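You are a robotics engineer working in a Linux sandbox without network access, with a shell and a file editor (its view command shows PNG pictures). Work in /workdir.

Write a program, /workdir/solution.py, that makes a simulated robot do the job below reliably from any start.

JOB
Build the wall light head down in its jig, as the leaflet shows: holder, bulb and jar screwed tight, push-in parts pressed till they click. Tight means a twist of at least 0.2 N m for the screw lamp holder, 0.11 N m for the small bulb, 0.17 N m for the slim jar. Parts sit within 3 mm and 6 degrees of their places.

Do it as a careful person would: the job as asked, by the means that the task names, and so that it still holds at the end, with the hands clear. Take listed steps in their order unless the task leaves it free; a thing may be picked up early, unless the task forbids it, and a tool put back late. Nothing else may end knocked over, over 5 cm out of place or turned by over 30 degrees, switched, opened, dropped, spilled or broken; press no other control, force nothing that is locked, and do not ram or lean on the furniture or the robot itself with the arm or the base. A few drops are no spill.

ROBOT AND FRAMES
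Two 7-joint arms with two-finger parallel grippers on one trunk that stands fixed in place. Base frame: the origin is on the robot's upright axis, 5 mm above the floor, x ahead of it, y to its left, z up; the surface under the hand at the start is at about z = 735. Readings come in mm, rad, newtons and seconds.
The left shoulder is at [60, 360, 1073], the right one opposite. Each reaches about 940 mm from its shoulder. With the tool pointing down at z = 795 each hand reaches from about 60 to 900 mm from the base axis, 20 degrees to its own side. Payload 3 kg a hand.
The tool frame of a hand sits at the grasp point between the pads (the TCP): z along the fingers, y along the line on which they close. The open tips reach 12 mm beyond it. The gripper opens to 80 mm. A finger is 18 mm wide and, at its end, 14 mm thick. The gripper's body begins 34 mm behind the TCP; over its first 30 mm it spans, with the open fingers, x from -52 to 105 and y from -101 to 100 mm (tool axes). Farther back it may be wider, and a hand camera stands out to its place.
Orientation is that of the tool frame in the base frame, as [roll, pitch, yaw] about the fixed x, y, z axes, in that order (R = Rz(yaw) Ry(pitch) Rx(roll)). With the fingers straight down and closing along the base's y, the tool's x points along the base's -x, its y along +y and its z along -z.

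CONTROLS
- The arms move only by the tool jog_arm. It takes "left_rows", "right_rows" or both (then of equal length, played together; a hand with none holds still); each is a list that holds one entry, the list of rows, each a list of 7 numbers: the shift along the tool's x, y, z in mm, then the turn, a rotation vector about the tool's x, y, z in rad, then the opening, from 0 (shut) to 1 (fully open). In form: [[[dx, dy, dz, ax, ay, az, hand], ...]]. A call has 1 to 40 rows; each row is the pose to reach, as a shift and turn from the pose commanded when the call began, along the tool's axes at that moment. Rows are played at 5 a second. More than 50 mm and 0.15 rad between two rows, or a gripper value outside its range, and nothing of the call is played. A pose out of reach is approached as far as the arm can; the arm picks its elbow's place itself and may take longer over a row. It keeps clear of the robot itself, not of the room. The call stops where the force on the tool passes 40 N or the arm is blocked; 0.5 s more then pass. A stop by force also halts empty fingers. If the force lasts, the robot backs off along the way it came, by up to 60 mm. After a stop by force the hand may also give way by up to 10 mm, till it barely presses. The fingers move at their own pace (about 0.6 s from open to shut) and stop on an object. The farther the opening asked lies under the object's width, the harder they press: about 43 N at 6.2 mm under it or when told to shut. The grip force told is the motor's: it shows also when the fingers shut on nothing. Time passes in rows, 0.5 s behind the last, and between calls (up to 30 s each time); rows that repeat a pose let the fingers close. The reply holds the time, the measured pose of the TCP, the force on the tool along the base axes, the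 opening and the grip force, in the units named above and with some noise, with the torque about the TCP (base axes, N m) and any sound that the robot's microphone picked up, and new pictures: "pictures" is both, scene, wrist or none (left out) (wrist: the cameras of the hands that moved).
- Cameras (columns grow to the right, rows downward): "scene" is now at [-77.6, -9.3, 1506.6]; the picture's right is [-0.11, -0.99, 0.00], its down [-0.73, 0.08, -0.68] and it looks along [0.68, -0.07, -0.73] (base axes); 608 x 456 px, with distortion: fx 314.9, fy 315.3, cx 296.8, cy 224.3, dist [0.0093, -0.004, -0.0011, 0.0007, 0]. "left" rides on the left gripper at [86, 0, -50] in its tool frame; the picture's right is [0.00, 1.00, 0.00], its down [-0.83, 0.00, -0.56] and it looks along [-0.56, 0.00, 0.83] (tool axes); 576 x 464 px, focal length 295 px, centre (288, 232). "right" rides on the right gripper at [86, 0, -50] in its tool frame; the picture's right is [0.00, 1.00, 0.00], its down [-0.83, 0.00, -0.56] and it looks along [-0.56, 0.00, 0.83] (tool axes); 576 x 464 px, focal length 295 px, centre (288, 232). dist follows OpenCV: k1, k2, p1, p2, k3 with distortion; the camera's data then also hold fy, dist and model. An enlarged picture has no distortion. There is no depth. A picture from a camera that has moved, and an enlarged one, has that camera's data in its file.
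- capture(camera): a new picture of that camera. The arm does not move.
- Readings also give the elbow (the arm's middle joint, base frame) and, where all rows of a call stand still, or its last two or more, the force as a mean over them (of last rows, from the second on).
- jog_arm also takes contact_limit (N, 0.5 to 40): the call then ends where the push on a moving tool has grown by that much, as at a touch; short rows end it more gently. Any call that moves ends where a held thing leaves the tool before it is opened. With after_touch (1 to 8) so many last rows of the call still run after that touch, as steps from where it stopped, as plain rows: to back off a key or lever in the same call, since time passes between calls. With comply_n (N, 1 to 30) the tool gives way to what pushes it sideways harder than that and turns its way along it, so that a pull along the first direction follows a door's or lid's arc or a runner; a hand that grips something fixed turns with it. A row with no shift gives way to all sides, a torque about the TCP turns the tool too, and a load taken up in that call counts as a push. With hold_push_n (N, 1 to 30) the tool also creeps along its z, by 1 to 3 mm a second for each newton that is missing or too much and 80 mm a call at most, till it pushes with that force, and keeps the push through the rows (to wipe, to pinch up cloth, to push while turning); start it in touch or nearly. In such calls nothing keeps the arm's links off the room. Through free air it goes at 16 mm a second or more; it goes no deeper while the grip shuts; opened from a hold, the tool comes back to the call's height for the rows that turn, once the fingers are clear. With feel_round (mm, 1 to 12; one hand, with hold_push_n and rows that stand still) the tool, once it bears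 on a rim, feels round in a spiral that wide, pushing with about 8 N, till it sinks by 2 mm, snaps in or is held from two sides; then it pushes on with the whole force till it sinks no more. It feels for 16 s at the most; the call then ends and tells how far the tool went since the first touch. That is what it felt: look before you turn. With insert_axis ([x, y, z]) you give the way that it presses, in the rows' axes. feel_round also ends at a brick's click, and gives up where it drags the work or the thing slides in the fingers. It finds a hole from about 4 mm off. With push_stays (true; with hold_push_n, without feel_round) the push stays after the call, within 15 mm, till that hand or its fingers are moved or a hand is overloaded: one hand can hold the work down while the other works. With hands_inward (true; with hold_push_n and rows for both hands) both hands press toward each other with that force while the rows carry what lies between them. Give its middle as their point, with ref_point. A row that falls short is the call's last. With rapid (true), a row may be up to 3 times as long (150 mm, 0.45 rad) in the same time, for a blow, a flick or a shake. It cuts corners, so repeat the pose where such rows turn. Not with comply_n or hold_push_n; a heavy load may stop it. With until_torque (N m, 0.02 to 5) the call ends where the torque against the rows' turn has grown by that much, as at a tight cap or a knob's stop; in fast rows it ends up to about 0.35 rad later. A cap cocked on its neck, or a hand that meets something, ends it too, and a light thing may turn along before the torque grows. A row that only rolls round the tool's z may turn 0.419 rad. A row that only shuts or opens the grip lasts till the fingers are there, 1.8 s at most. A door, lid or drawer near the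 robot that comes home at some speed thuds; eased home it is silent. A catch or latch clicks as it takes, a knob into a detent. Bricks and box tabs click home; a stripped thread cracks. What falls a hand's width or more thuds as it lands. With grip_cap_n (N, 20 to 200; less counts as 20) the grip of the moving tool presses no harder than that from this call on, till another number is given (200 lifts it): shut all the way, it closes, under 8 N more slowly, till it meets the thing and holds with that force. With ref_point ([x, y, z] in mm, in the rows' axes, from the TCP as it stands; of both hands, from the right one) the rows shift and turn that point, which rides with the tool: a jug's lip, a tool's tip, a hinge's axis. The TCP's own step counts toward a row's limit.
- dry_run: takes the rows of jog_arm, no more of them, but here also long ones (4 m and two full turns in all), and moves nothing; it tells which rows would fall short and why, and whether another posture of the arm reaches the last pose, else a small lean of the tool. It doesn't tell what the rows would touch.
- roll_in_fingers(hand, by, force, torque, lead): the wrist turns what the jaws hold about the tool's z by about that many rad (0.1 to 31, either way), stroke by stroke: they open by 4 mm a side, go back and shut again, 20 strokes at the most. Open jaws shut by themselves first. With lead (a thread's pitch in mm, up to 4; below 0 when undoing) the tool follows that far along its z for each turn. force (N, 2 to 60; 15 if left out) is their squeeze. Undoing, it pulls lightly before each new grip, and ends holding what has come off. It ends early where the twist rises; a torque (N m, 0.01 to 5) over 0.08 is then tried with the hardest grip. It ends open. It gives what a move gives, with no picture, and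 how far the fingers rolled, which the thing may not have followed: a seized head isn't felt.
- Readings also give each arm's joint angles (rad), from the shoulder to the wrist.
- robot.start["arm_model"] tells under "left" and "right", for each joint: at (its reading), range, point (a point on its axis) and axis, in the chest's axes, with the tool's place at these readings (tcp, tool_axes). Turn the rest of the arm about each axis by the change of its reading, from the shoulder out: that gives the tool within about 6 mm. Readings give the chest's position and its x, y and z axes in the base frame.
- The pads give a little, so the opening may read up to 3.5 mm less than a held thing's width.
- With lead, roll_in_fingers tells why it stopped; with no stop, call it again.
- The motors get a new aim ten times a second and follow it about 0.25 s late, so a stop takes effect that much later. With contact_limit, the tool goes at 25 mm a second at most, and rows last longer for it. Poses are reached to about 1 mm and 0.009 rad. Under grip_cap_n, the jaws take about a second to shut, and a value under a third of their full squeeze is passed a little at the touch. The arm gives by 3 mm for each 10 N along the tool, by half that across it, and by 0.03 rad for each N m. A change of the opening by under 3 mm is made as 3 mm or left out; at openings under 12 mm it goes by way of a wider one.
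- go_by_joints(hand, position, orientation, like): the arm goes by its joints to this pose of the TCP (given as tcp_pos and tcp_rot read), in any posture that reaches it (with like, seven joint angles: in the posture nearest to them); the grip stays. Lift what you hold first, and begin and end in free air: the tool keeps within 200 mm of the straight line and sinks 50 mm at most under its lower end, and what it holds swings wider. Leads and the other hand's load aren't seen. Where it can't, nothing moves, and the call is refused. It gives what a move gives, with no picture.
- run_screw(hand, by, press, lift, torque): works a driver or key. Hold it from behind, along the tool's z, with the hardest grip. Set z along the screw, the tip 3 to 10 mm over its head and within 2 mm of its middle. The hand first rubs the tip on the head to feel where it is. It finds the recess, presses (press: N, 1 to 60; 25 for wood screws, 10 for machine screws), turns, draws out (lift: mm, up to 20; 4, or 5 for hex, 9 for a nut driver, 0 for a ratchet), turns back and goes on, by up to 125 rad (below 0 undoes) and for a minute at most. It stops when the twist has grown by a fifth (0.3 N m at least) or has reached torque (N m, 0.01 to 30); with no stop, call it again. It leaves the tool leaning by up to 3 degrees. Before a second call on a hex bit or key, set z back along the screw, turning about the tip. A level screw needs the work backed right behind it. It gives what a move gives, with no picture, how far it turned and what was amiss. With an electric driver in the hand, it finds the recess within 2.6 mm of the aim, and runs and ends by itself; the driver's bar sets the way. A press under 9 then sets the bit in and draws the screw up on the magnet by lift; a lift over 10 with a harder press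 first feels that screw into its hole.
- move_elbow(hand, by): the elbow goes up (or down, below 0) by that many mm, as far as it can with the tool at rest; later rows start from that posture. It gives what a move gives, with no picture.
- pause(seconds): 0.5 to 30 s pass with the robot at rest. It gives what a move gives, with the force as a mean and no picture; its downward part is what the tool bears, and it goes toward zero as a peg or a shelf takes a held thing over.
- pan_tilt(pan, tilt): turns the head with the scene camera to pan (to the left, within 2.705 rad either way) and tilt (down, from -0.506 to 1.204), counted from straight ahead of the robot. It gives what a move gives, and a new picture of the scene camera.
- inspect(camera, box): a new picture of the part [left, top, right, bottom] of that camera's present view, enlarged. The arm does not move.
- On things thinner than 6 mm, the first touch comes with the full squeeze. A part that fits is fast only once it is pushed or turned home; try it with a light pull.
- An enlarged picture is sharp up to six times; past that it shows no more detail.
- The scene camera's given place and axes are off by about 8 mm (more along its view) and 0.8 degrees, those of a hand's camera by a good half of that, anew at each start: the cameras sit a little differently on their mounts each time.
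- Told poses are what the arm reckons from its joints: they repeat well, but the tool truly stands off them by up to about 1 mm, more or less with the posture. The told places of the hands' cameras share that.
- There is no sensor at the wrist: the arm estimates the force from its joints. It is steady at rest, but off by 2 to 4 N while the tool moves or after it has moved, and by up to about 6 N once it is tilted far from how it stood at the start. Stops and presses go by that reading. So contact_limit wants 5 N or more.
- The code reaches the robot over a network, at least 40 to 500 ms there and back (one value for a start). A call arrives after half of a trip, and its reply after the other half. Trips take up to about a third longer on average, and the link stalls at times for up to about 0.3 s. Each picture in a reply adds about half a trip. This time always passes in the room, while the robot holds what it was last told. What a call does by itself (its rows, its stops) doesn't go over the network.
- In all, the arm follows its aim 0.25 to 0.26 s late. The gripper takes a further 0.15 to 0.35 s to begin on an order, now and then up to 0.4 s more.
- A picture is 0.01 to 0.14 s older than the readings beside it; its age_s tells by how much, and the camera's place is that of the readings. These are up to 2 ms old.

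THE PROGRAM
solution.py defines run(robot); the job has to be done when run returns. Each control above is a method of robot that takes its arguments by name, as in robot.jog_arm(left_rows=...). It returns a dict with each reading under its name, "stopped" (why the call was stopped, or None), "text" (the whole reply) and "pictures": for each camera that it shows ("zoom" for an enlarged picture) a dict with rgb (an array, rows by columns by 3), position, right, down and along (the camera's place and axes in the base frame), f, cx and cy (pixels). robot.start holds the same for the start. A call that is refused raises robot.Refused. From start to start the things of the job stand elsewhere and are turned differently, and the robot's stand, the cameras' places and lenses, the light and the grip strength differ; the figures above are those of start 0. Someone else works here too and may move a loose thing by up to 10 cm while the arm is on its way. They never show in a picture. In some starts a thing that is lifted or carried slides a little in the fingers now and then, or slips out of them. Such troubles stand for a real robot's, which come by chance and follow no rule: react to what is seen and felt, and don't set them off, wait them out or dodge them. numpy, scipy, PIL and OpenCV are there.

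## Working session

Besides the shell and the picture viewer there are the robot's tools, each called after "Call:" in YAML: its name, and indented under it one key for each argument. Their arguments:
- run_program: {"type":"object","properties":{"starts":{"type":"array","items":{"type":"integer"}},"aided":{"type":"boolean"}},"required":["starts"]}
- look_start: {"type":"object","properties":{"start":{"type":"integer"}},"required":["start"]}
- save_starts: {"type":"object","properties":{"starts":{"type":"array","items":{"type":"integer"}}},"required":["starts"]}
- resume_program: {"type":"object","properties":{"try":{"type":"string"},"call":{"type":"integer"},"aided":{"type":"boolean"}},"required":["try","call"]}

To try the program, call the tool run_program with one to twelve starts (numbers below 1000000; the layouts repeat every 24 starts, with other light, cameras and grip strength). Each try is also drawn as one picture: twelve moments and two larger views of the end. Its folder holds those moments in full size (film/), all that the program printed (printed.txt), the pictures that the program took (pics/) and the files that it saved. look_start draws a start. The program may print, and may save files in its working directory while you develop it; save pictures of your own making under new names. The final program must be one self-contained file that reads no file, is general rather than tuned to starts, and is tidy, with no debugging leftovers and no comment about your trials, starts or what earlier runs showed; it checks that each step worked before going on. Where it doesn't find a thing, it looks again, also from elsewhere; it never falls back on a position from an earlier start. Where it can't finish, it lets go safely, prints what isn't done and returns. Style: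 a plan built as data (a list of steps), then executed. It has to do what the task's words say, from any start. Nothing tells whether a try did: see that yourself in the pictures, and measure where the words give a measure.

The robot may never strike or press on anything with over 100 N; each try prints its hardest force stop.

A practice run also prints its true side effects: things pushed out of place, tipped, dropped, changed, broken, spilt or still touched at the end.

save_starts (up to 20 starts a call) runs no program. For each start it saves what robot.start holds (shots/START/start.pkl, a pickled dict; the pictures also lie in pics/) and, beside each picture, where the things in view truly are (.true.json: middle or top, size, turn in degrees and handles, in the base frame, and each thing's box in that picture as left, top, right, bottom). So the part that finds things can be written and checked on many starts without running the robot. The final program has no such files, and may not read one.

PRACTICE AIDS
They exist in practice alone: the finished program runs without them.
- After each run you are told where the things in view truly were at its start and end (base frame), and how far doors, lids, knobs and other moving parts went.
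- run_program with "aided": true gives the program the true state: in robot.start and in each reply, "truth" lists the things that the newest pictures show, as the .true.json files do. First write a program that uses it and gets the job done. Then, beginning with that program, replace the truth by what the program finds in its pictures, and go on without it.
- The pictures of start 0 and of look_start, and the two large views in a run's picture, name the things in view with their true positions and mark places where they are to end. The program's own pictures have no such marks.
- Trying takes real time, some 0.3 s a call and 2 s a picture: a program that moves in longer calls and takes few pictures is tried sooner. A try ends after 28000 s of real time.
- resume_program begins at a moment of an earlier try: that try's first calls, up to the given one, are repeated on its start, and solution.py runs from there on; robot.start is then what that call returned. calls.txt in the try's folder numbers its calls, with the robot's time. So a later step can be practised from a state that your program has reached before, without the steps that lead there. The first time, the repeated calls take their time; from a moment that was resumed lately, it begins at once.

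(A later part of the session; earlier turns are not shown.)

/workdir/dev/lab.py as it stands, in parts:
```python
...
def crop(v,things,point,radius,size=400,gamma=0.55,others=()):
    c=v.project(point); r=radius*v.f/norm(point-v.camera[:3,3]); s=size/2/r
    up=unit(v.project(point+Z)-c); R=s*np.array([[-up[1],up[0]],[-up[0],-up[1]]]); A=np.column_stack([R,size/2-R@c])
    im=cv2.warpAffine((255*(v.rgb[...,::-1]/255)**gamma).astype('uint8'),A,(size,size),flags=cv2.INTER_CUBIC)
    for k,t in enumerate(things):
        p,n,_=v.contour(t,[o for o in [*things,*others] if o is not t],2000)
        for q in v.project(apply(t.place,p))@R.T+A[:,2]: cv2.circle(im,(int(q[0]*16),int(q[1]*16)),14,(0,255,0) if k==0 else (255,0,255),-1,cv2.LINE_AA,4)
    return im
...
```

Call:
run_program:
  starts: [126,120,150,174,127,128,129]

```text
start 126: the program ran to its end; ended at 1291 s after 786 calls; force stops 0; side effects: wl jar broken; picture: runs/035_start126/film.png
truly, at the start (base frame, mm): lamp jig middle [576.0, -36.0, 798.0], turned -143.0 degrees; cone hood middle [606.0, 355.0, 833.0], turned -89.0 degrees; centring disc middle [633.0, 188.0, 768.0], turned 71.0 degrees; centring disc middle [519.0, 231.0, 768.0], turned 97.0 degrees; spacer tube middle [462.0, 345.0, 780.0], turned -115.0 degrees; drilled lid middle [459.0, 408.0, 766.0], turned -87.0 degrees; sealing sleeve middle [410.0, 295.0, 769.0], turned -89.0 degrees; bracket pipe middle [725.0, -248.0, 812.0], turned -20.0 degrees; wall plate middle [537.0, -402.0, 808.0], turned -89.0 degrees; screw lamp holder middle [385.0, 172.0, 772.0], turned 55.0 degrees; small bulb middle [432.0, 242.0, 774.0], turned 10.0 degrees; slim jar middle [678.0, -415.0, 784.0], turned 56.0 degrees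; trim collar middle [529.0, -226.0, 771.0], turned -89.0 degrees; lever connector middle [383.0, -236.0, 756.0], turned 10.0 degrees; lever connector middle [593.0, -364.0, 765.0], turned -27.0 degrees; bracket cover middle [405.0, -448.0, 773.0], turned -25.0 degrees
truly, at the end (base frame, mm): lamp jig middle [576.0, -36.0, 798.0], turned -143.0 degrees; cone hood middle [584.0, -30.0, 842.0], turned -144.0 degrees; centring disc middle [584.0, -31.0, 829.0], turned 47.0 degrees; centring disc middle [584.0, -30.0, 893.0], turned 75.0 degrees; spacer tube middle [584.0, -30.0, 861.0], turned 175.0 degrees; drilled lid middle [584.0, -30.0, 911.0], turned -151.0 degrees; sealing sleeve middle [584.0, -31.0, 917.0], turned -127.0 degrees; bracket pipe middle [565.0, -45.0, 874.0], turned -143.0 degrees; wall plate middle [537.0, -402.0, 808.0], turned -89.0 degrees; screw lamp holder middle [584.0, -30.0, 924.0], turned -111.0 degrees; small bulb middle [427.0, 258.0, 774.0], turned 99.0 degrees; trim collar middle [529.0, -226.0, 771.0], turned -89.0 degrees; lever connector middle [383.0, -236.0, 756.0], turned 10.0 degrees; lever connector middle [593.0, -365.0, 765.0], turned -96.0 degrees; bracket cover middle [405.0, -448.0, 773.0], turned -25.0 degrees; cable bush middle [456.0, -301.0, 767.0], turned -98.0 degrees
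Stopped: the fingers did not close on the connector as they should. Not done: connector, connector, cover, grommet, plate, pin, bulb, jar, collar.
step 8 t 1291 cpu 380 MB 410

start 120: the program ran to its end; ended at 1731 s after 1183 calls; force stops 0; side effects: none; picture: runs/035_start120/film.png
truly, at the start (base frame, mm): lamp jig middle [643.0, 19.0, 798.0], turned 43.0 degrees; cone hood middle [739.0, 346.0, 833.0], turned -89.0 degrees; centring disc middle [839.0, 170.0, 765.0], turned -51.0 degrees; centring disc middle [648.0, 199.0, 768.0], turned -89.0 degrees; spacer tube middle [580.0, 285.0, 780.0], turned -149.0 degrees; drilled lid middle [611.0, 372.0, 765.0], turned -89.0 degrees; sealing sleeve middle [536.0, 353.0, 769.0], turned -69.0 degrees; bracket pipe middle [831.0, -289.0, 813.0], turned 39.0 degrees; wall plate middle [653.0, -406.0, 808.0], turned -89.0 degrees; screw lamp holder middle [533.0, 405.0, 772.0], turned -160.0 degrees; small bulb middle [510.0, 221.0, 773.0], turned 107.0 degrees; slim jar middle [845.0, -430.0, 780.0], turned 56.0 degrees; trim collar middle [644.0, -230.0, 770.0], turned -89.0 degrees; lever connector middle [547.0, -210.0, 775.0], turned -89.0 degrees; lever connector middle [522.0, -429.0, 765.0], turned 153.0 degrees; bracket cover middle [656.0, -336.0, 778.0], turned -89.0 degrees
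truly, at the end (base frame, mm): lamp jig middle [643.0, 19.0, 798.0], turned 43.0 degrees; cone hood middle [636.0, 12.0, 842.0], turned -138.0 degrees; centring disc middle [636.0, 12.0, 893.0], turned -102.0 degrees; centring disc middle [636.0, 11.0, 829.0], turned -104.0 degrees; spacer tube middle [636.0, 12.0, 861.0], turned 162.0 degrees; drilled lid middle [636.0, 12.0, 910.0], turned -122.0 degrees; sealing sleeve middle [636.0, 12.0, 917.0], turned -53.0 degrees; bracket pipe middle [653.0, 28.0, 874.0], turned 44.0 degrees; wall plate middle [697.0, 70.0, 868.0], turned 44.0 degrees; screw lamp holder middle [636.0, 12.0, 924.0], turned 61.0 degrees; small bulb middle [636.0, 12.0, 955.0], turned 57.0 degrees; slim jar middle [636.0, 12.0, 954.0], turned 9.0 degrees; trim collar middle [637.0, 12.0, 935.0], turned -71.0 degrees; bracket cover middle [686.0, 60.0, 873.0], turned 44.0 degrees; cable bush middle [696.0, 49.0, 896.0], turned 74.0 degrees; locking peg middle [681.0, 81.0, 886.0], turned 42.0 degrees
The wall light is built.
step 16 t 1731 cpu 362 MB 405

start 150: the program ran to its end; ended at 2095 s after 1258 calls; force stops 0; side effects: none; picture: runs/035_start150/film.png
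truly, at the start (base frame, mm): lamp jig middle [576.0, -36.0, 786.0], turned -143.0 degrees; cone hood middle [606.0, 355.0, 821.0], turned -89.0 degrees; centring disc middle [633.0, 188.0, 756.0], turned 71.0 degrees; centring disc middle [519.0, 231.0, 756.0], turned 97.0 degrees; spacer tube middle [462.0, 345.0, 768.0], turned -115.0 degrees; drilled lid middle [459.0, 408.0, 754.0], turned -87.0 degrees; sealing sleeve middle [410.0, 295.0, 757.0], turned -89.0 degrees; bracket pipe middle [725.0, -248.0, 800.0], turned -20.0 degrees; wall plate middle [537.0, -402.0, 796.0], turned -89.0 degrees; screw lamp holder middle [385.0, 172.0, 760.0], turned 55.0 degrees; small bulb middle [432.0, 242.0, 762.0], turned 10.0 degrees; slim jar middle [678.0, -415.0, 772.0], turned 56.0 degrees; trim collar middle [529.0, -226.0, 759.0], turned -89.0 degrees; lever connector middle [383.0, -236.0, 744.0], turned 10.0 degrees; lever connector middle [593.0, -364.0, 753.0], turned -27.0 degrees; bracket cover middle [405.0, -448.0, 762.0], turned -25.0 degrees
truly, at the end (base frame, mm): lamp jig middle [576.0, -36.0, 786.0], turned -143.0 degrees; cone hood middle [584.0, -30.0, 830.0], turned -144.0 degrees; centring disc middle [584.0, -31.0, 817.0], turned 42.0 degrees; bracket pipe middle [565.0, -45.0, 862.0], turned -143.0 degrees; wall plate middle [517.0, -81.0, 857.0], turned -143.0 degrees; slim jar middle [584.0, -31.0, 942.0], turned 34.0 degrees; trim collar middle [584.0, -31.0, 923.0], turned 22.0 degrees; bracket cover middle [529.0, -73.0, 861.0], turned -143.0 degrees; cable bush middle [520.0, -62.0, 884.0], turned 62.0 degrees; locking peg middle [532.0, -94.0, 875.0], turned 48.0 degrees; lamp stack board middle [525.0, 292.0, 762.0], turned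 -89.0 degrees; lamp body board middle [555.0, -304.0, 752.0], turned -89.0 degrees
The wall light is built.
step 16 t 2095 cpu 436 MB 399

start 174: the program ran to its end; ended at 1839 s after 1233 calls; force stops 0; side effects: none; picture: runs/035_start174/film.png
truly, at the start (base frame, mm): lamp jig middle [576.0, -36.0, 792.0], turned -143.0 degrees; cone hood middle [606.0, 355.0, 827.0], turned -89.0 degrees; centring disc middle [633.0, 188.0, 762.0], turned 71.0 degrees; centring disc middle [519.0, 231.0, 762.0], turned 97.0 degrees; spacer tube middle [462.0, 345.0, 774.0], turned -115.0 degrees; drilled lid middle [459.0, 408.0, 759.0], turned -87.0 degrees; sealing sleeve middle [410.0, 295.0, 763.0], turned -89.0 degrees; bracket pipe middle [725.0, -248.0, 805.0], turned -20.0 degrees; wall plate middle [537.0, -402.0, 802.0], turned -89.0 degrees; screw lamp holder middle [385.0, 172.0, 765.0], turned 55.0 degrees; small bulb middle [432.0, 242.0, 767.0], turned 10.0 degrees; slim jar middle [678.0, -415.0, 778.0], turned 56.0 degrees; trim collar middle [529.0, -226.0, 764.0], turned -89.0 degrees; lever connector middle [383.0, -236.0, 750.0], turned 10.0 degrees; lever connector middle [593.0, -364.0, 759.0], turned -27.0 degrees; bracket cover middle [405.0, -448.0, 767.0], turned -25.0 degrees
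truly, at the end (base frame, mm): lamp jig middle [576.0, -36.0, 792.0], turned -143.0 degrees; cone hood middle [584.0, -30.0, 836.0], turned -143.0 degrees; centring disc middle [584.0, -30.0, 823.0], turned 52.0 degrees; centring disc middle [584.0, -30.0, 887.0], turned 81.0 degrees; spacer tube middle [584.0, -30.0, 855.0], turned -176.0 degrees; drilled lid middle [584.0, -31.0, 904.0], turned -166.0 degrees; sealing sleeve middle [584.0, -31.0, 911.0], turned -144.0 degrees; bracket pipe middle [565.0, -45.0, 868.0], turned -142.0 degrees; wall plate middle [517.0, -81.0, 862.0], turned -142.0 degrees; screw lamp holder middle [584.0, -31.0, 918.0], turned -112.0 degrees; small bulb middle [584.0, -31.0, 949.0], turned 77.0 degrees; slim jar middle [584.0, -31.0, 947.0], turned 34.0 degrees; trim collar middle [584.0, -31.0, 928.0], turned -47.0 degrees; bracket cover middle [529.0, -73.0, 867.0], turned -142.0 degrees; cable bush middle [521.0, -61.0, 890.0], turned 63.0 degrees; locking peg middle [532.0, -94.0, 880.0], turned 50.0 degrees
The wall light is built.
step 16 t 1839 cpu 421 MB 414

start 127: the program ran to its end; ended at 2062 s after 1374 calls; force stops 0; side effects: none; picture: runs/035_start127/film.png
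truly, at the start (base frame, mm): lamp jig middle [651.0, -6.0, 794.0], turned -19.0 degrees; cone hood middle [660.0, 417.0, 829.0], turned -90.0 degrees; centring disc middle [725.0, 280.0, 764.0], turned -10.0 degrees; centring disc middle [552.0, 228.0, 764.0], turned 168.0 degrees; spacer tube middle [555.0, 316.0, 776.0], turned 3.0 degrees; drilled lid middle [429.0, 213.0, 760.0], turned 179.0 degrees; sealing sleeve middle [442.0, 363.0, 765.0], turned -94.0 degrees; bracket pipe middle [687.0, -233.0, 809.0], turned 177.0 degrees; wall plate middle [542.0, -342.0, 804.0], turned -92.0 degrees; screw lamp holder middle [541.0, 469.0, 768.0], turned -71.0 degrees; small bulb middle [449.0, 486.0, 770.0], turned -30.0 degrees; slim jar middle [528.0, -283.0, 780.0], turned -143.0 degrees; trim collar middle [543.0, -166.0, 767.0], turned -92.0 degrees; lever connector middle [499.0, -387.0, 758.0], turned -92.0 degrees; lever connector middle [667.0, -356.0, 761.0], turned -81.0 degrees; bracket cover middle [418.0, -374.0, 769.0], turned 6.0 degrees
truly, at the end (base frame, mm): lamp jig middle [651.0, -6.0, 794.0], turned -19.0 degrees; cone hood middle [642.0, -3.0, 838.0], turned -109.0 degrees; centring disc middle [642.0, -3.0, 825.0], turned -35.0 degrees; centring disc middle [642.0, -4.0, 889.0], turned 179.0 degrees; spacer tube middle [642.0, -3.0, 857.0], turned -24.0 degrees; bracket pipe middle [664.0, -11.0, 870.0], turned -17.0 degrees; wall plate middle [721.0, -29.0, 864.0], turned -17.0 degrees; slim jar middle [642.0, -3.0, 950.0], turned 38.0 degrees; trim collar middle [642.0, -4.0, 931.0], turned 3.0 degrees; bracket cover middle [708.0, -24.0, 869.0], turned -18.0 degrees; cable bush middle [703.0, -38.0, 892.0], turned -165.0 degrees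; locking peg middle [724.0, -10.0, 882.0], turned -7.0 degrees; lamp stack board middle [578.0, 355.0, 770.0], turned -90.0 degrees; lamp body board middle [566.0, -245.0, 760.0], turned -92.0 degrees
The wall light is built.
step 16 t 2062 cpu 431 MB 410

start 128: the program ran to its end; ended at 1877 s after 1233 calls; force stops 0; side effects: none; picture: runs/035_start128/film.png
truly, at the start (base frame, mm): lamp jig middle [746.0, 114.0, 789.0], turned 110.0 degrees; cone hood middle [764.0, 493.0, 824.0], turned -87.0 degrees; centring disc middle [863.0, 310.0, 757.0], turned 85.0 degrees; centring disc middle [689.0, 303.0, 759.0], turned -61.0 degrees; spacer tube middle [637.0, 417.0, 771.0], turned 11.0 degrees; drilled lid middle [636.0, 513.0, 757.0], turned -87.0 degrees; sealing sleeve middle [586.0, 413.0, 760.0], turned -101.0 degrees; bracket pipe middle [774.0, -113.0, 804.0], turned -90.0 degrees; wall plate middle [656.0, -263.0, 799.0], turned -90.0 degrees; screw lamp holder middle [528.0, 547.0, 763.0], turned 24.0 degrees; small bulb middle [583.0, 306.0, 764.0], turned -123.0 degrees; slim jar middle [809.0, -258.0, 775.0], turned -91.0 degrees; trim collar middle [651.0, -86.0, 762.0], turned -90.0 degrees; lever connector middle [743.0, -16.0, 752.0], turned 90.0 degrees; lever connector middle [525.0, -88.0, 756.0], turned -178.0 degrees; bracket cover middle [661.0, -193.0, 769.0], turned -90.0 degrees
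truly, at the end (base frame, mm): lamp jig middle [746.0, 114.0, 789.0], turned 110.0 degrees; cone hood middle [749.0, 104.0, 833.0], turned -161.0 degrees; centring disc middle [749.0, 104.0, 884.0], turned 40.0 degrees; centring disc middle [749.0, 104.0, 820.0], turned -84.0 degrees; spacer tube middle [750.0, 103.0, 852.0], turned -65.0 degrees; drilled lid middle [750.0, 104.0, 902.0], turned -146.0 degrees; sealing sleeve middle [749.0, 104.0, 908.0], turned -130.0 degrees; bracket pipe middle [741.0, 126.0, 865.0], turned 110.0 degrees; wall plate middle [721.0, 183.0, 859.0], turned 111.0 degrees; screw lamp holder middle [749.0, 104.0, 915.0], turned -79.0 degrees; small bulb middle [749.0, 104.0, 946.0], turned -93.0 degrees; slim jar middle [749.0, 104.0, 945.0], turned 30.0 degrees; trim collar middle [749.0, 104.0, 926.0], turned -30.0 degrees; lever connector middle [712.0, 163.0, 849.0], turned -69.0 degrees; bracket cover middle [725.0, 169.0, 864.0], turned 110.0 degrees; locking peg middle [704.0, 173.0, 877.0], turned -6.0 degrees
The wall light is built.
step 16 t 1877 cpu 408 MB 403

start 129: the program ran to its end; ended at 2579 s after 1351 calls; force stops 0; side effects: none; picture: runs/035_start129/film.png
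truly, at the start (base frame, mm): lamp jig middle [585.0, 42.0, 791.0], turned 16.0 degrees; cone hood middle [615.0, 367.0, 826.0], turned -84.0 degrees; centring disc middle [701.0, 239.0, 761.0], turned -19.0 degrees; centring disc middle [536.0, 214.0, 761.0], turned -84.0 degrees; spacer tube middle [406.0, 330.0, 773.0], turned -172.0 degrees; drilled lid middle [486.0, 382.0, 759.0], turned -84.0 degrees; sealing sleeve middle [432.0, 270.0, 762.0], turned -20.0 degrees; bracket pipe middle [726.0, -316.0, 806.0], turned -72.0 degrees; wall plate middle [571.0, -398.0, 801.0], turned -89.0 degrees; screw lamp holder middle [383.0, 365.0, 765.0], turned -37.0 degrees; small bulb middle [357.0, 205.0, 754.0], turned 174.0 degrees; slim jar middle [663.0, -445.0, 776.0], turned -89.0 degrees; trim collar middle [563.0, -222.0, 764.0], turned -89.0 degrees; lever connector middle [500.0, -292.0, 758.0], turned -51.0 degrees; lever connector middle [646.0, -152.0, 755.0], turned 100.0 degrees; bracket cover middle [575.0, -328.0, 771.0], turned -89.0 degrees
truly, at the end (base frame, mm): lamp jig middle [585.0, 42.0, 791.0], turned 16.0 degrees; cone hood middle [576.0, 40.0, 835.0], turned -75.0 degrees; centring disc middle [576.0, 39.0, 822.0], turned -40.0 degrees; centring disc middle [576.0, 39.0, 886.0], turned -61.0 degrees; bracket pipe middle [599.0, 46.0, 867.0], turned 17.0 degrees; wall plate middle [656.0, 64.0, 862.0], turned 17.0 degrees; slim jar middle [576.0, 40.0, 947.0], turned 32.0 degrees; trim collar middle [576.0, 39.0, 928.0], turned -104.0 degrees; lever connector middle [645.0, 45.0, 851.0], turned -162.0 degrees; lamp body board middle [589.0, -299.0, 757.0], turned -89.0 degrees; lamp stack board middle [540.0, 297.0, 767.0], turned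 -84.0 degrees
The wall light is built.
step 16 t 2578 cpu 496 MB 413
```

```bash
cd /workdir; ./tr 035; python3 -c "
from PIL import Image; import numpy as np
a=[np.array(Image.open(f'runs/034_start120/peek{k}.png')) for k in (0,2)]
Image.fromarray(np.vstack(a)).save('v/pk.png')"; ./lg 035_start126 8 | cut -c1-150 | head -70
```

```text
start120 9conn press_home | 13pin press_home | 16coll press_home
start126 8conn take:fingers did not close on connector as they should x11
start127 look lay_down | 3disc pick_up:disc slipped out of left hand | 8conn press_home | 9conn take:connector is no longer where it was, lay_down, press_home | 11grom probe x2 | 12plat probe x2 | 13pin press_home | 15jar screw_home | 16coll press_home x2, press_home:left hand fell short: None
start128 look lay_down x2 | 9conn press_home | 10cove probe x3 | 13pin probe x2, press_home | 16coll press_home
start129 3disc pick_up:disc slipped out of left hand | 6slee take:sleeve is no longer where it was | 9conn press_home | 11grom lay_down | 13pin lay_down, press_home | 14bulb WOULD MEET | 15jar LEANT x3, take:left hand fell short: arm was blocked (hand on something outside) | 16coll press_home
start150 9conn take:fingers did not close on connector as they should, press_home | 11grom lay_down | 12plat probe x2 | 13pin probe x2, press_home | 16coll press_home
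start174 9conn press_home | 11grom lay_down | 12plat probe x3 | 13pin press_home | 16coll press_home
566 ===== step 8 connector t=835 cpu=265
566 pick -> (10.25 right <587.2 -366.6 774.6|-10.9 29.7 -158.3> (G(w20 t-58 z11) 34.00 <0.0 0.0 0.0|0.0 0.0 0.0>))
566 pick -> (7.40 right <592.5 -363.1 772.2|-16.4 8.9 -158.6> (G(w20 t-76 z18) 33.52 <0.0 1.3 0.1|12.6 0.0 0.0>))
566 pick -> (6.52 left <383.3 -246.4 763.8|0.3 -0.5 97.3> (G(w20 t90 z6) 34.00 <0.0 0.0 0.0|0.0 0.0 0.0>))
578 m083 connector 3 share 0.83 moved [1.1 0.9 0.2] 0.2deg
578 pick -> (6.50 left <384.5 -245.4 764.0|0.0 0.2 97.1> (G(w20 t90 z6) 34.00 <0.0 0.0 0.0|0.0 0.0 0.0>))
585 m084 connector 1 share 0.87 moved [ 0. -0. 0.2] 0.4deg
589 # jog_arm left {'contact_limit': 7} touch F [-0.9 1. 0.4] w 33.60
590 TROUBLE take the fingers did not close on the connector as they should
590 pick -> (10.25 right <587.2 -366.6 774.6|-10.9 29.7 -158.3> (G(w20 t-58 z11) 34.00 <0.0 0.0 0.0|0.0 0.0 0.0>))
590 pick -> (7.40 right <592.5 -363.1 772.2|-16.4 8.9 -158.6> (G(w20 t-76 z18) 33.52 <0.0 1.3 0.1|12.6 0.0 0.0>))
590 pick -> (6.70 right <384.2 -243.7 764.1|-14.5 -1.7 -82.9> (G(w20 t-76 z8) 34.00 <0.0 0.0 0.0|0.0 0.0 0.0>))
601 m085 connector 3 share 0.81 moved [-0.6 -0.7 0.4] 0.3deg
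601 pick -> (6.41 right <382.4 -234.5 764.5|-14.2 -1.8 -82.9> (G(w20 t-76 z18) 34.00 <0.0 0.0 0.0|0.0 0.0 0.0>))
605 m086 connector 1 share 0.87 moved [ 0.8 -0.9 0.1] 1.4deg
609 # jog_arm right {'contact_limit': 7} touch F [1.4 0.2 1.3] w 33.60
610 TROUBLE take the fingers did not close on the connector as they should
610 pick -> (10.25 right <587.2 -366.6 774.6|-10.9 29.7 -158.3> (G(w20 t-58 z11) 34.00 <0.0 0.0 0.0|0.0 0.0 0.0>))
610 pick -> (7.40 right <592.5 -363.1 772.2|-16.4 8.9 -158.6> (G(w20 t-76 z18) 33.52 <0.0 1.3 0.1|12.6 0.0 0.0>))
610 pick -> (6.63 right <384.8 -248.6 764.9|12.8 1.6 96.9> (G(w20 t104 z4) 34.00 <0.0 0.0 0.0|0.0 0.0 0.0>))
620 m087 connector 3 share 0.82 moved [-0.1 2. -0.9] 1.6deg
620 pick -> (6.86 left <384.7 -245.0 763.9|0.1 0.3 -82.8> (G(w20 t-90 z6) 34.00 <0.0 0.0 0.0|0.0 0.0 0.0>))
628 m088 connector 1 share 0.83 moved [-0.3 -2.7 0.4] 0.1deg
633 # jog_arm left {'contact_limit': 7} touch F [ 0.4 0.6 -1. ] w 33.60
634 TROUBLE take the fingers did not close on the connector as they should
634 pick -> (10.25 right <587.2 -366.6 774.6|-10.9 29.7 -158.3> (G(w20 t-58 z11) 34.00 <0.0 0.0 0.0|0.0 0.0 0.0>))
634 pick -> (7.40 right <592.5 -363.1 772.2|-16.4 8.9 -158.6> (G(w20 t-76 z18) 33.52 <0.0 1.3 0.1|12.6 0.0 0.0>))
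634 pick -> (7.07 right <383.3 -239.5 764.1|14.3 1.9 97.0> (G(w20 t104 z14) 34.00 <0.0 0.0 0.0|0.0 0.0 0.0>))
647 m089 connector 3 share 0.83 moved [ 0.4 2.4 -0.3] 0.1deg
647 pick -> (7.20 right <384.7 -245.3 763.9|0.1 0.3 97.1> (G(w20 t90 z6) 34.00 <0.0 0.0 0.0|0.0 0.0 0.0>))
651 m090 connector 1 share 0.89 moved [-1.2 -0. 0.3] 0.6deg
653 # jog_arm right {'contact_limit': 7} touch F [2.4 0.7 1.9] w 34.00
654 TROUBLE take the fingers did not close on the connector as they should
654 pick -> (10.25 right <587.2 -366.6 774.6|-10.9 29.7 -158.3> (G(w20 t-58 z11) 34.00 <0.0 0.0 0.0|0.0 0.0 0.0>))
654 pick -> (7.40 right <592.5 -363.1 772.2|-16.4 8.9 -158.6> (G(w20 t-76 z18) 33.52 <0.0 1.3 0.1|12.6 0.0 0.0>))
654 pick -> (7.16 right <383.7 -247.0 764.1|13.8 1.9 -83.1> (G(w20 t-104 z4) 34.00 <0.0 0.0 0.0|0.0 0.0 0.0>))
664 m091 connector 3 share 0.80 moved [ 0.2 -0.7 0.4] 0.4deg
664 pick -> (6.91 right <383.8 -247.8 764.5|14.1 1.6 -82.9> (G(w20 t-104 z4) 34.00 <0.0 0.0 0.0|0.0 0.0 0.0>))
668 m092 connector 1 share 0.85 moved [ 0.9 -1. -0.4] 0.2deg
670 # jog_arm right {'contact_limit': 7} touch F [0.9 0.7 1.1] w 33.80
671 TROUBLE take the fingers did not close on the connector as they should
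671 pick -> (10.25 right <587.2 -366.6 774.6|-10.9 29.7 -158.3> (G(w20 t-58 z11) 34.00 <0.0 0.0 0.0|0.0 0.0 0.0>))
671 pick -> (7.40 right <592.5 -363.1 772.2|-16.4 8.9 -158.6> (G(w20 t-76 z18) 33.52 <0.0 1.3 0.1|12.6 0.0 0.0>))
671 pick -> (8.02 right <383.6 -238.8 764.1|14.2 1.7 96.9> (G(w20 t104 z14) 34.00 <0.0 0.0 0.0|0.0 0.0 0.0>))
681 m093 connector 3 share 0.90 moved [ 0.3 0.5 -0.3] 0.3deg
681 pick -> (8.10 right <587.5 -366.1 774.3|-11.2 29.5 -158.9> (G(w20 t-58 z11) 34.00 <0.0 0.0 0.0|0.0 0.0 0.0>))
684 m094 connector 1 share 0.84 moved [0.2 0.4 1. ] 0.2deg
686 # jog_arm right {'contact_limit': 7} touch F [ 1. -0.3 -0.2] w 34.00
687 TROUBLE take the fingers did not close on the connector as they should
687 pick -> (9.83 right <587.8 -365.7 775.3|-11.2 29.7 -158.9> (G(w20 t-58 z11) 34.00 <0.0 0.0 0.0|0.0 0.0 0.0>))
687 pick -> (7.59 right <593.1 -362.2 773.0|-16.8 8.9 -159.0> (G(w20 t-76 z18) 33.52 <0.0 1.3 0.1|12.6 0.0 0.0>))
687 pick -> (8.02 right <383.6 -238.8 764.1|14.2 1.7 96.9> (G(w20 t104 z14) 34.00 <0.0 0.0 0.0|0.0 0.0 0.0>))
698 m095 connector 3 share 0.90 moved [-0.3 -0.1 -0.6] 0.2deg
698 pick -> (9.90 right <587.4 -365.8 774.6|-11.2 29.5 -158.9> (G(w20 t-58 z11) 34.00 <0.0 0.0 0.0|0.0 0.0 0.0>))
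698 pick -> (7.63 right <592.7 -362.3 772.3|-16.8 8.7 -158.9> (G(w20 t-76 z18) 33.52 <0.0 1.3 0.1|12.6 0.0 0.0>))
701 m096 connector 1 share 0.87 moved [-0.3 -0.3 0.6] 0.3deg
703 # jog_arm right {'contact_limit': 7} touch F [ 1.2 0.5 -0.5] w 33.90
704 TROUBLE take the fingers did not close on the connector as they should
704 pick -> (10.70 right <587.1 -366.0 775.2|-11.1 29.2 -158.9> (G(w20 t-58 z11) 34.00 <0.0 0.0 0.0|0.0 0.0 0.0>))
704 pick -> (9.53 right <592.4 -362.6 773.0|-16.7 8.4 -158.9> (G(w20 t-76 z18) 33.52 <0.0 1.3 0.1|12.6 0.0 0.0>))
704 pick -> (8.02 right <383.6 -238.8 764.1|14.2 1.7 96.9> (G(w20 t104 z14) 34.00 <0.0 0.0 0.0|0.0 0.0 0.0>))
713 m097 connector 3 share 0.84 moved [-0.2 1.5 -0.3] 0.2deg
713 pick -> (8.36 right <385.1 -250.9 766.0|31.3 4.1 97.0> (G(w20 t122 z1) 34.00 <0.0 0.0 0.0|0.0 0.0 0.0>))
717 m098 connector 1 share 0.88 moved [-0.8 -0.2 1. ] 0.2deg
719 # jog_arm right {'contact_limit': 7} touch F [1.7 1.8 1.7] w 34.00
720 TROUBLE take the fingers did not close on the connector as they should
720 pick -> (10.70 right <587.1 -366.0 775.2|-11.1 29.2 -158.9> (G(w20 t-58 z11) 34.00 <0.0 0.0 0.0|0.0 0.0 0.0>))
720 pick -> (9.53 right <592.4 -362.6 773.0|-16.7 8.4 -158.9> (G(w20 t-76 z18) 33.52 <0.0 1.3 0.1|12.6 0.0 0.0>))
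720 pick -> (8.26 left <383.8 -247.5 764.7|14.3 1.9 97.0> (G(w20 t104 z4) 34.00 <0.0 0.0 0.0|0.0 0.0 0.0>))
729 m099 connector 3 share 0.83 moved [ 0.7 0.2 -0.8] 0.2deg
```

View /workdir/v/pk.png

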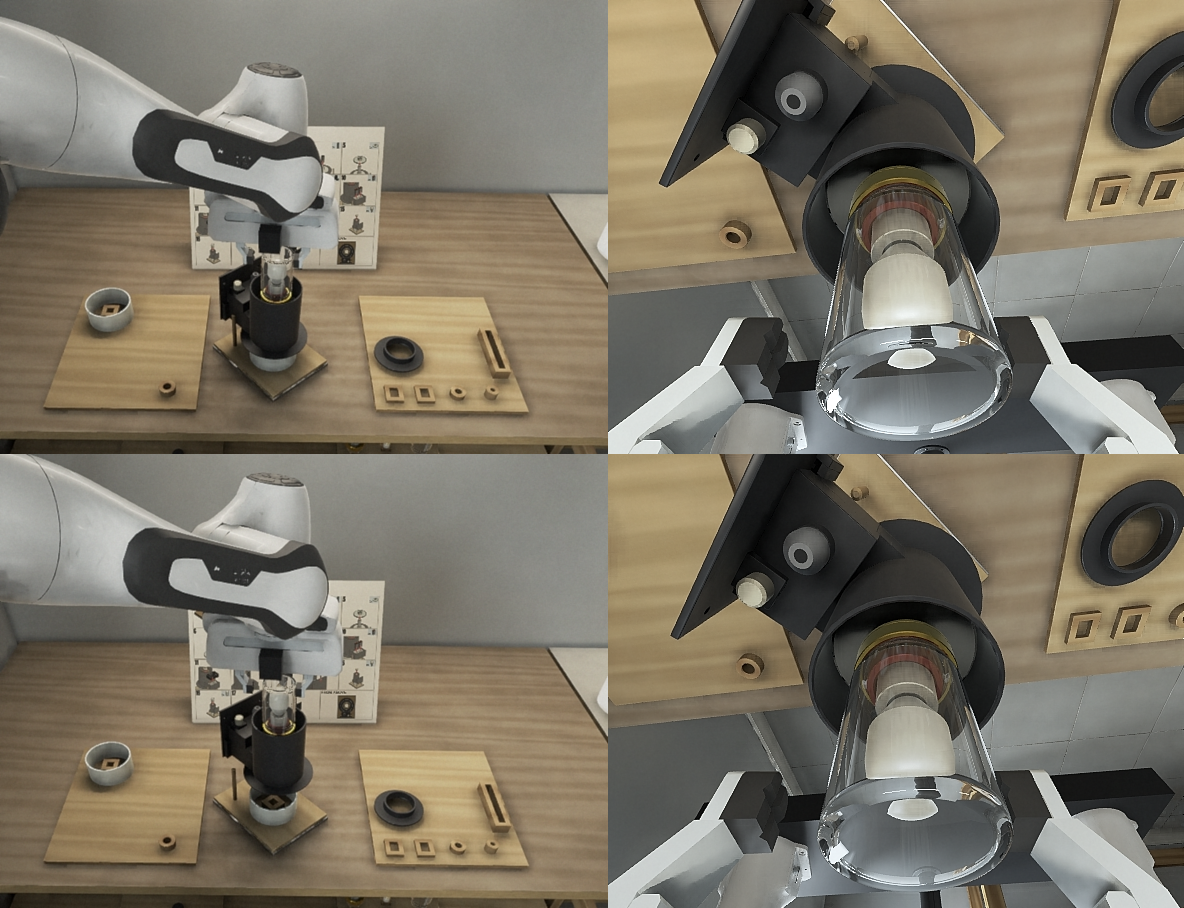

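```bash
cd /workdir && cat > solution.py <<'E'
import numpy as np
from PIL import Image
def run(robot):
    ims = []
    def show(r, tag, pic=False):
        print(tag, r['left_tcp_pos'], r['left_ft_force'], r['left_ft_torque'], r['left_grip_width'], r['left_finger_force'], str(r['stopped'])[:90])
        if pic: ims.append(np.uint8(robot.capture(camera='left')["pictures"]['left']["rgb"])); Image.fromarray(np.hstack(ims)).save("peek.png")
        return r
    z0 = robot.start['left_tcp_pos'][2]
    w = robot.start['left_grip_width'] / 80
    def up(tag):
        r = show(robot.jog_arm(left_rows=[[[0, 0, -4 * k, 0, 0, 0, w] for k in range(1, 4)]], contact_limit=6), tag)
        r = show(robot.jog_arm(left_rows=[[[0, 0, 0, 0, 0, 0, w]] * 2]), ' rest', True)
        show(robot.jog_arm(left_rows=[[[0, 0, (r['left_tcp_pos'][2] - z0) * k / 3, 0, 0, 0, w] for k in (1, 2, 3)]]), ' back')
    up('up')
    show(robot.jog_arm(left_rows=[[[0, 0, 0, 0, 0, 0.08 * k, w] for k in range(1, 7)]]), 'twist')
    up('up2')
    show(robot.jog_arm(left_rows=[[[0, 0, 0, 0, 0, 0, 0]] * 3]), 'shut')
    show(robot.jog_arm(left_rows=[[[0, 0, 0, 0, 0, 0, w]] * 3]), 'open')
    up('up3')
E
```

```text
(no output)
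```

Call:
resume_program:
  try: "031_start120"
  call: 1110

```text
start 120: the program ran to its end; ended at 1754 s after 15 calls; force stops 0; side effects: wl jar is still touched; picture: runs/036_start120/film.png
truly, at the start (base frame, mm): lamp jig middle [643.0, 19.0, 798.0], turned 43.0 degrees; cone hood middle [739.0, 346.0, 833.0], turned -89.0 degrees; centring disc middle [839.0, 170.0, 765.0], turned -51.0 degrees; centring disc middle [648.0, 199.0, 768.0], turned -89.0 degrees; spacer tube middle [580.0, 285.0, 780.0], turned -149.0 degrees; drilled lid middle [611.0, 372.0, 765.0], turned -89.0 degrees; sealing sleeve middle [536.0, 353.0, 769.0], turned -69.0 degrees; bracket pipe middle [831.0, -289.0, 813.0], turned 39.0 degrees; wall plate middle [653.0, -406.0, 808.0], turned -89.0 degrees; screw lamp holder middle [533.0, 405.0, 772.0], turned -160.0 degrees; small bulb middle [510.0, 221.0, 773.0], turned 107.0 degrees; slim jar middle [845.0, -430.0, 780.0], turned 56.0 degrees; trim collar middle [644.0, -230.0, 770.0], turned -89.0 degrees; lever connector middle [547.0, -210.0, 775.0], turned -89.0 degrees; lever connector middle [522.0, -429.0, 765.0], turned 153.0 degrees; bracket cover middle [656.0, -336.0, 778.0], turned -89.0 degrees
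truly, at the end (base frame, mm): lamp jig middle [643.0, 18.0, 798.0], turned 42.0 degrees; cone hood middle [635.0, 11.0, 843.0], turned -141.0 degrees; centring disc middle [635.0, 10.0, 894.0], turned -105.0 degrees; drilled lid middle [635.0, 10.0, 911.0], turned -129.0 degrees; bracket pipe middle [653.0, 27.0, 875.0], turned 43.0 degrees; wall plate middle [696.0, 67.0, 871.0], turned 43.0 degrees; slim jar middle [634.0, 10.0, 954.0], turned -34.0 degrees; trim collar middle [647.0, -229.0, 770.0], turned -89.0 degrees; bracket cover middle [686.0, 58.0, 875.0], turned 43.0 degrees; cable bush middle [695.0, 47.0, 898.0], turned 57.0 degrees; locking peg middle [680.0, 79.0, 888.0], turned 19.0 degrees; lamp stack board middle [658.0, 282.0, 774.0], turned -89.0 degrees; lamp body board middle [674.0, -306.0, 763.0], turned -89.0 degrees; wall light leaflet middle [1017.0, -4.0, 882.0], turned -88.0 degrees
up [637.0, 14.8, 991.4] [2.1, 3.1, -2.8] [-0.12, 0.07, 0.21] 66.3 0.0 stopped in row 2 (left hand): the force on the tool changed by as much as was asked; the c
 rest [636.8, 14.7, 991.4] [2.1, 2.7, -3.1] [-0.08, 0.11, 0.18] 66.3 0.0 None
 back [636.8, 14.7, 991.4] [2.1, 2.7, -3.1] [-0.1, 0.09, 0.18] 66.3 0.0 None
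twist [637.9, 14.4, 991.3] [4.2, 3.0, -4.4] [-0.04, 0.22, 0.77] 66.0 0.0 None
up2 [638.1, 14.4, 991.4] [2.3, 2.2, -4.2] [-0.13, 0.14, 0.48] 66.3 0.0 stopped in row 2 (left hand): the force on the tool changed by as much as was asked; the c
 rest [637.9, 14.5, 991.2] [3.8, 2.9, -4.0] [-0.07, 0.2, 0.62] 66.3 0.0 None
 back [637.9, 14.4, 991.2] [3.8, 3.0, -3.9] [-0.08, 0.23, 0.54] 66.3 0.0 None
shut [636.4, 13.2, 991.6] [1.4, -1.4, -1.9] [-0.39, 0.13, 0.44] 51.8 33.0 None
open [637.9, 15.4, 991.2] [5.1, 2.2, -3.5] [-0.09, 0.18, 0.45] 66.0 0.2 None
up3 [637.7, 15.9, 991.2] [3.3, 0.2, -2.1] [-0.05, 0.16, 0.25] 66.3 0.0 stopped in row 2 (left hand): the force on the tool changed by as much as was asked; the c
 rest [637.7, 15.4, 991.3] [4.2, 1.5, -2.1] [-0.02, 0.07, 0.35] 66.0 0.0 None
 back [637.5, 15.3, 991.3] [3.9, 1.4, -2.1] [-0.02, 0.08, 0.33] 66.3 0.2 None
```

```bash
cd /workdir; grep -E "mounts|find jig" runs/035_start126/log.txt | cut -c1-200; awk '$1>=566' runs/035_start126/log.txt | grep "probe ->" | tr -s ' ' | tr '\n' ';'; echo; awk '$1<566' runs/035_start126/log.txt | grep -E "probe ->|=====|probed" | tr -s ' ' | tr '\n' ';'; grep -o "heard[^;]*" runs/035_start126/texts.txt | sort | uniq -c;  grep -n heard runs/035_start126/texts.txt | cut -c1-60
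```

```text
  12  find jig 0.68 <591.2 -31.3 743.2|-0.0 -0.1 -143.0>
 126 mounts <1.9 -2.0 -5.9|0.3 -0.2 0.4> <-1.6 1.7 1.1|-0.2 -0.5 -0.1>
 589 probe -> 13.76; 609 probe -> 7.82; 633 probe -> 14.46; 653 probe -> 14.08; 670 probe -> 16.04; 686 probe -> 15.23; 703 probe -> 5.50; 719 probe -> 16.58; 740 probe -> 6.03; 758 probe -> 12.66; 780 probe -> 6.57;
 126 ===== step 0 hood t=82 cpu=178; 149 probe -> 0.58; 166 probe -> 0.89; 172 probe -> 3.21; 172 probed <-0.2 0.4 0.2|0.0 0.1 -0.2>; 182 ===== step 1 disc t=173 cpu=187; 203 probe -> 0.45; 221 probe -> 0.41; 221 probed <0.0 -0.4 44.5|-0.3 -0.0 0.0>; 234 ===== step 2 spacer t=256 cpu=213; 256 probe -> 0.67; 274 probe -> 3.55; 274 probed <-0.4 -0.1 0.5|-0.0 0.0 -0.0>; 284 ===== step 3 disc t=319 cpu=218; 304 probe -> 0.50; 323 probe -> 4.15; 323 probed <0.3 0.4 1.1|-0.2 0.2 0.0>; 333 ===== step 4 lid t=371 cpu=222; 351 probe -> 0.33; 373 probe -> 3.73; 373 probed <-0.3 -0.4 0.7|0.2 0.1 0.0>; 383 ===== step 5 holder t=431 cpu=229; 410 probe -> 0.54; 426 probe -> 0.68; 451 probe -> 9.39; 451 probed <-0.0 0.3 6.4|-0.1 0.3 0.0>; 466 ===== step 6 sleeve t=711 cpu=246; 485 probe -> 0.59; 503 probe -> 0.80; 503 probed <-0.1 -0.5 26.0|0.2 0.1 0.0>; 514 ===== step 7 pipe t=770 cpu=252; 530 probe -> 0.63; 547 probe -> 0.24; 556 probe -> 0.42; 556 probed <0.1 -0.0 2.4|-0.1 -0.1 -0.1>;
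```

View /workdir/runs/035_start126/film.png

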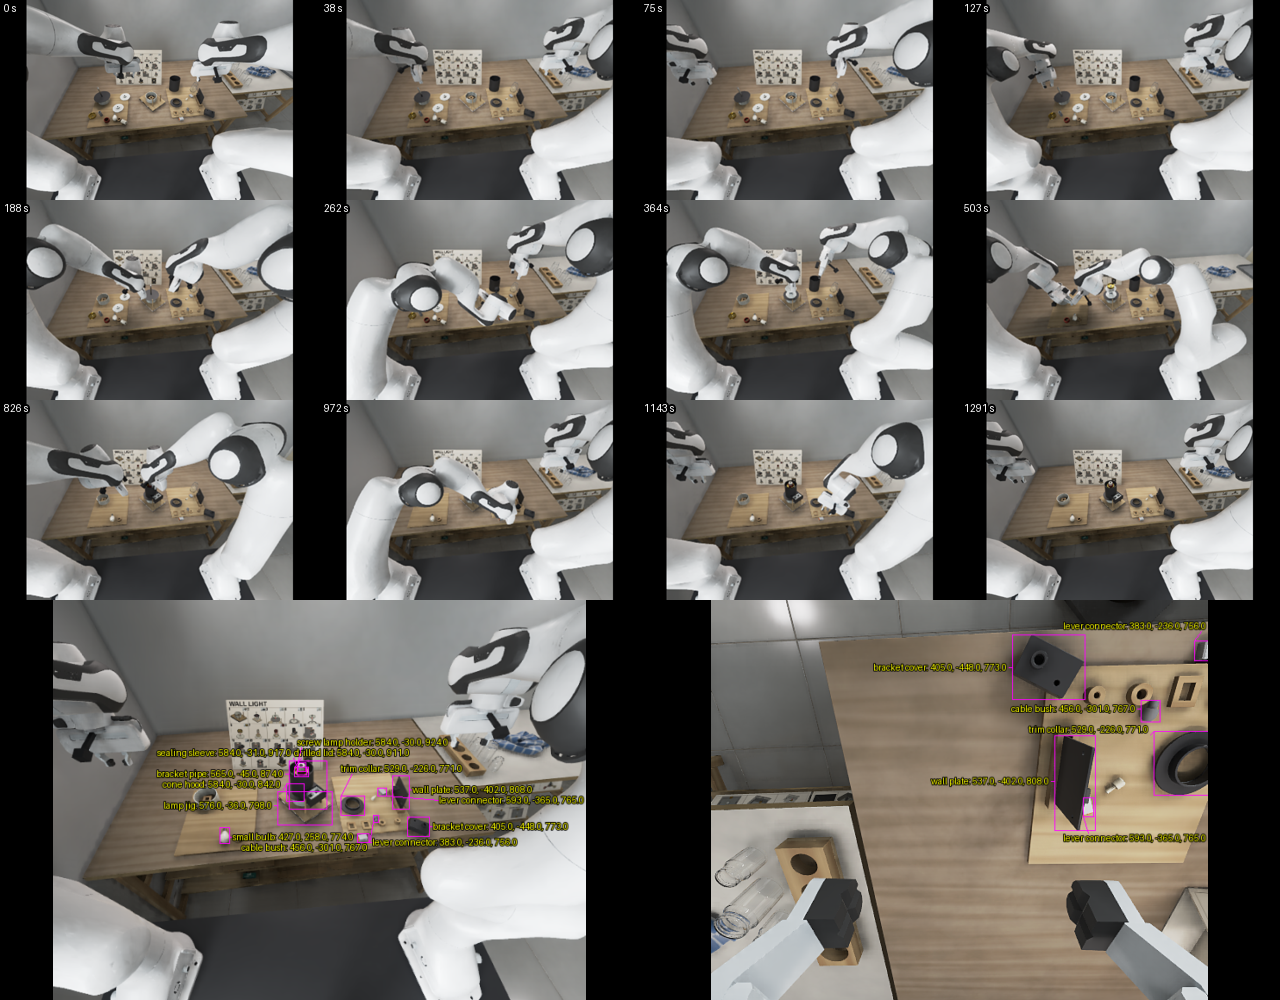

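```bash
cd /workdir && grep " find " runs/035_start126/log.txt | cut -c1-120; echo; grep -h " find .*board\| find plate" runs/035_start{150,174}/log.txt | cut -c1-120; ls runs/035_start126/film; python3 -c "
from PIL import Image; import numpy as np,glob
f=sorted(glob.glob('runs/035_start126/film/*.png')); a=[np.array(Image.open(x).convert('RGB').crop((330,130,530,280)).resize((400,300),Image.LANCZOS)) for x in f]
print(Image.open(f[0]).size)
Image.fromarray(np.vstack([np.hstack(a[k:k+4]) for k in (0,4,8)])).save('v/pk.png')"
```

```text
  12  find jig 0.68 <591.2 -31.3 743.2|-0.0 -0.1 -143.0>
 126  find leaflet 0.43 <785.7 74.8 755.3|2.8 28.7 -5.0>
 126  find hood 0.65 <605.6 355.4 759.6|0.3 -0.0 84.1>
 126  find left board 0.41 <605.7 353.5 758.4|0.0 -0.0 -89.2>
 126  find pipe 0.62 <696.6 -239.3 760.3|-0.3 5.8 -20.3>
 126  find plate 0.26 <535.7 -399.0 750.9|2.6 0.1 -88.7>
 126  find right board 0.00 None
 126  find disc 0.84 <518.6 231.9 759.4|0.2 -0.1 -0.0>
 126  find disc 0.75 <633.0 188.6 759.4|0.2 -0.1 4.1>
 126  find right board 0.00 None
 126  find plate 0.43 <535.5 -402.0 758.5|0.1 0.2 -89.1>
 126  find collar 0.75 <528.1 -225.8 758.5|-0.1 -0.1 2.1>
 126  find cover 0.65 <404.6 -445.5 753.7|7.5 -3.8 -25.7>
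 126  find lid 0.54 <458.5 409.7 758.2|1.6 0.4 0.2>
 126  find sleeve 0.52 <409.4 295.5 758.9|-0.2 -0.5 -171.2>
 126  find bulb 0.58 <461.1 247.5 774.3|-14.6 88.8 -80.7>
 126  find holder 0.60 <373.8 157.6 772.7|74.5 -48.0 147.2>
 126  find spacer 0.66 <461.3 346.6 758.8|0.5 0.3 -2.7>
 126  find connector 0.65 <576.5 -370.7 765.6|32.6 -83.8 121.6>
 126  find connector 0.46 <384.2 -252.3 756.8|-89.1 -11.3 29.8>
 126  find grommet 0.69 <442.1 -299.5 767.3|12.5 88.7 82.0>
 126  find pin 0.54 <572.6 -333.7 765.3|-65.3 -61.8 -136.6>
 126  find jar 0.25 <720.4 -440.8 777.8|-48.2 -73.7 -123.2>

 126  find left board 0.42 <605.2 353.1 746.2|-0.0 0.0 -89.2>
 126  find plate 0.48 <536.0 -402.1 747.0|-0.0 0.0 -89.2>
 126  find right board 0.64 <536.2 -402.8 746.1|-0.0 -0.0 -89.1>
 126  find plate 0.58 <536.0 -402.5 746.7|0.0 0.2 -89.2>
 126  find left board 0.45 <605.5 353.1 751.1|-0.0 0.0 -89.1>
 126  find plate 0.42 <536.4 -402.4 752.3|0.1 -0.1 -89.1>
 126  find right board 0.66 <536.4 -403.4 751.1|0.0 0.0 -89.1>
 126  find plate 0.52 <536.3 -403.0 751.7|0.0 0.1 -89.1>
00_0s.png
01_38s.png
02_75s.png
03_127s.png
04_188s.png
05_262s.png
06_364s.png
07_503s.png
08_826s.png
09_972s.png
10_1143s.png
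11_1291s.png
(640, 400)
```

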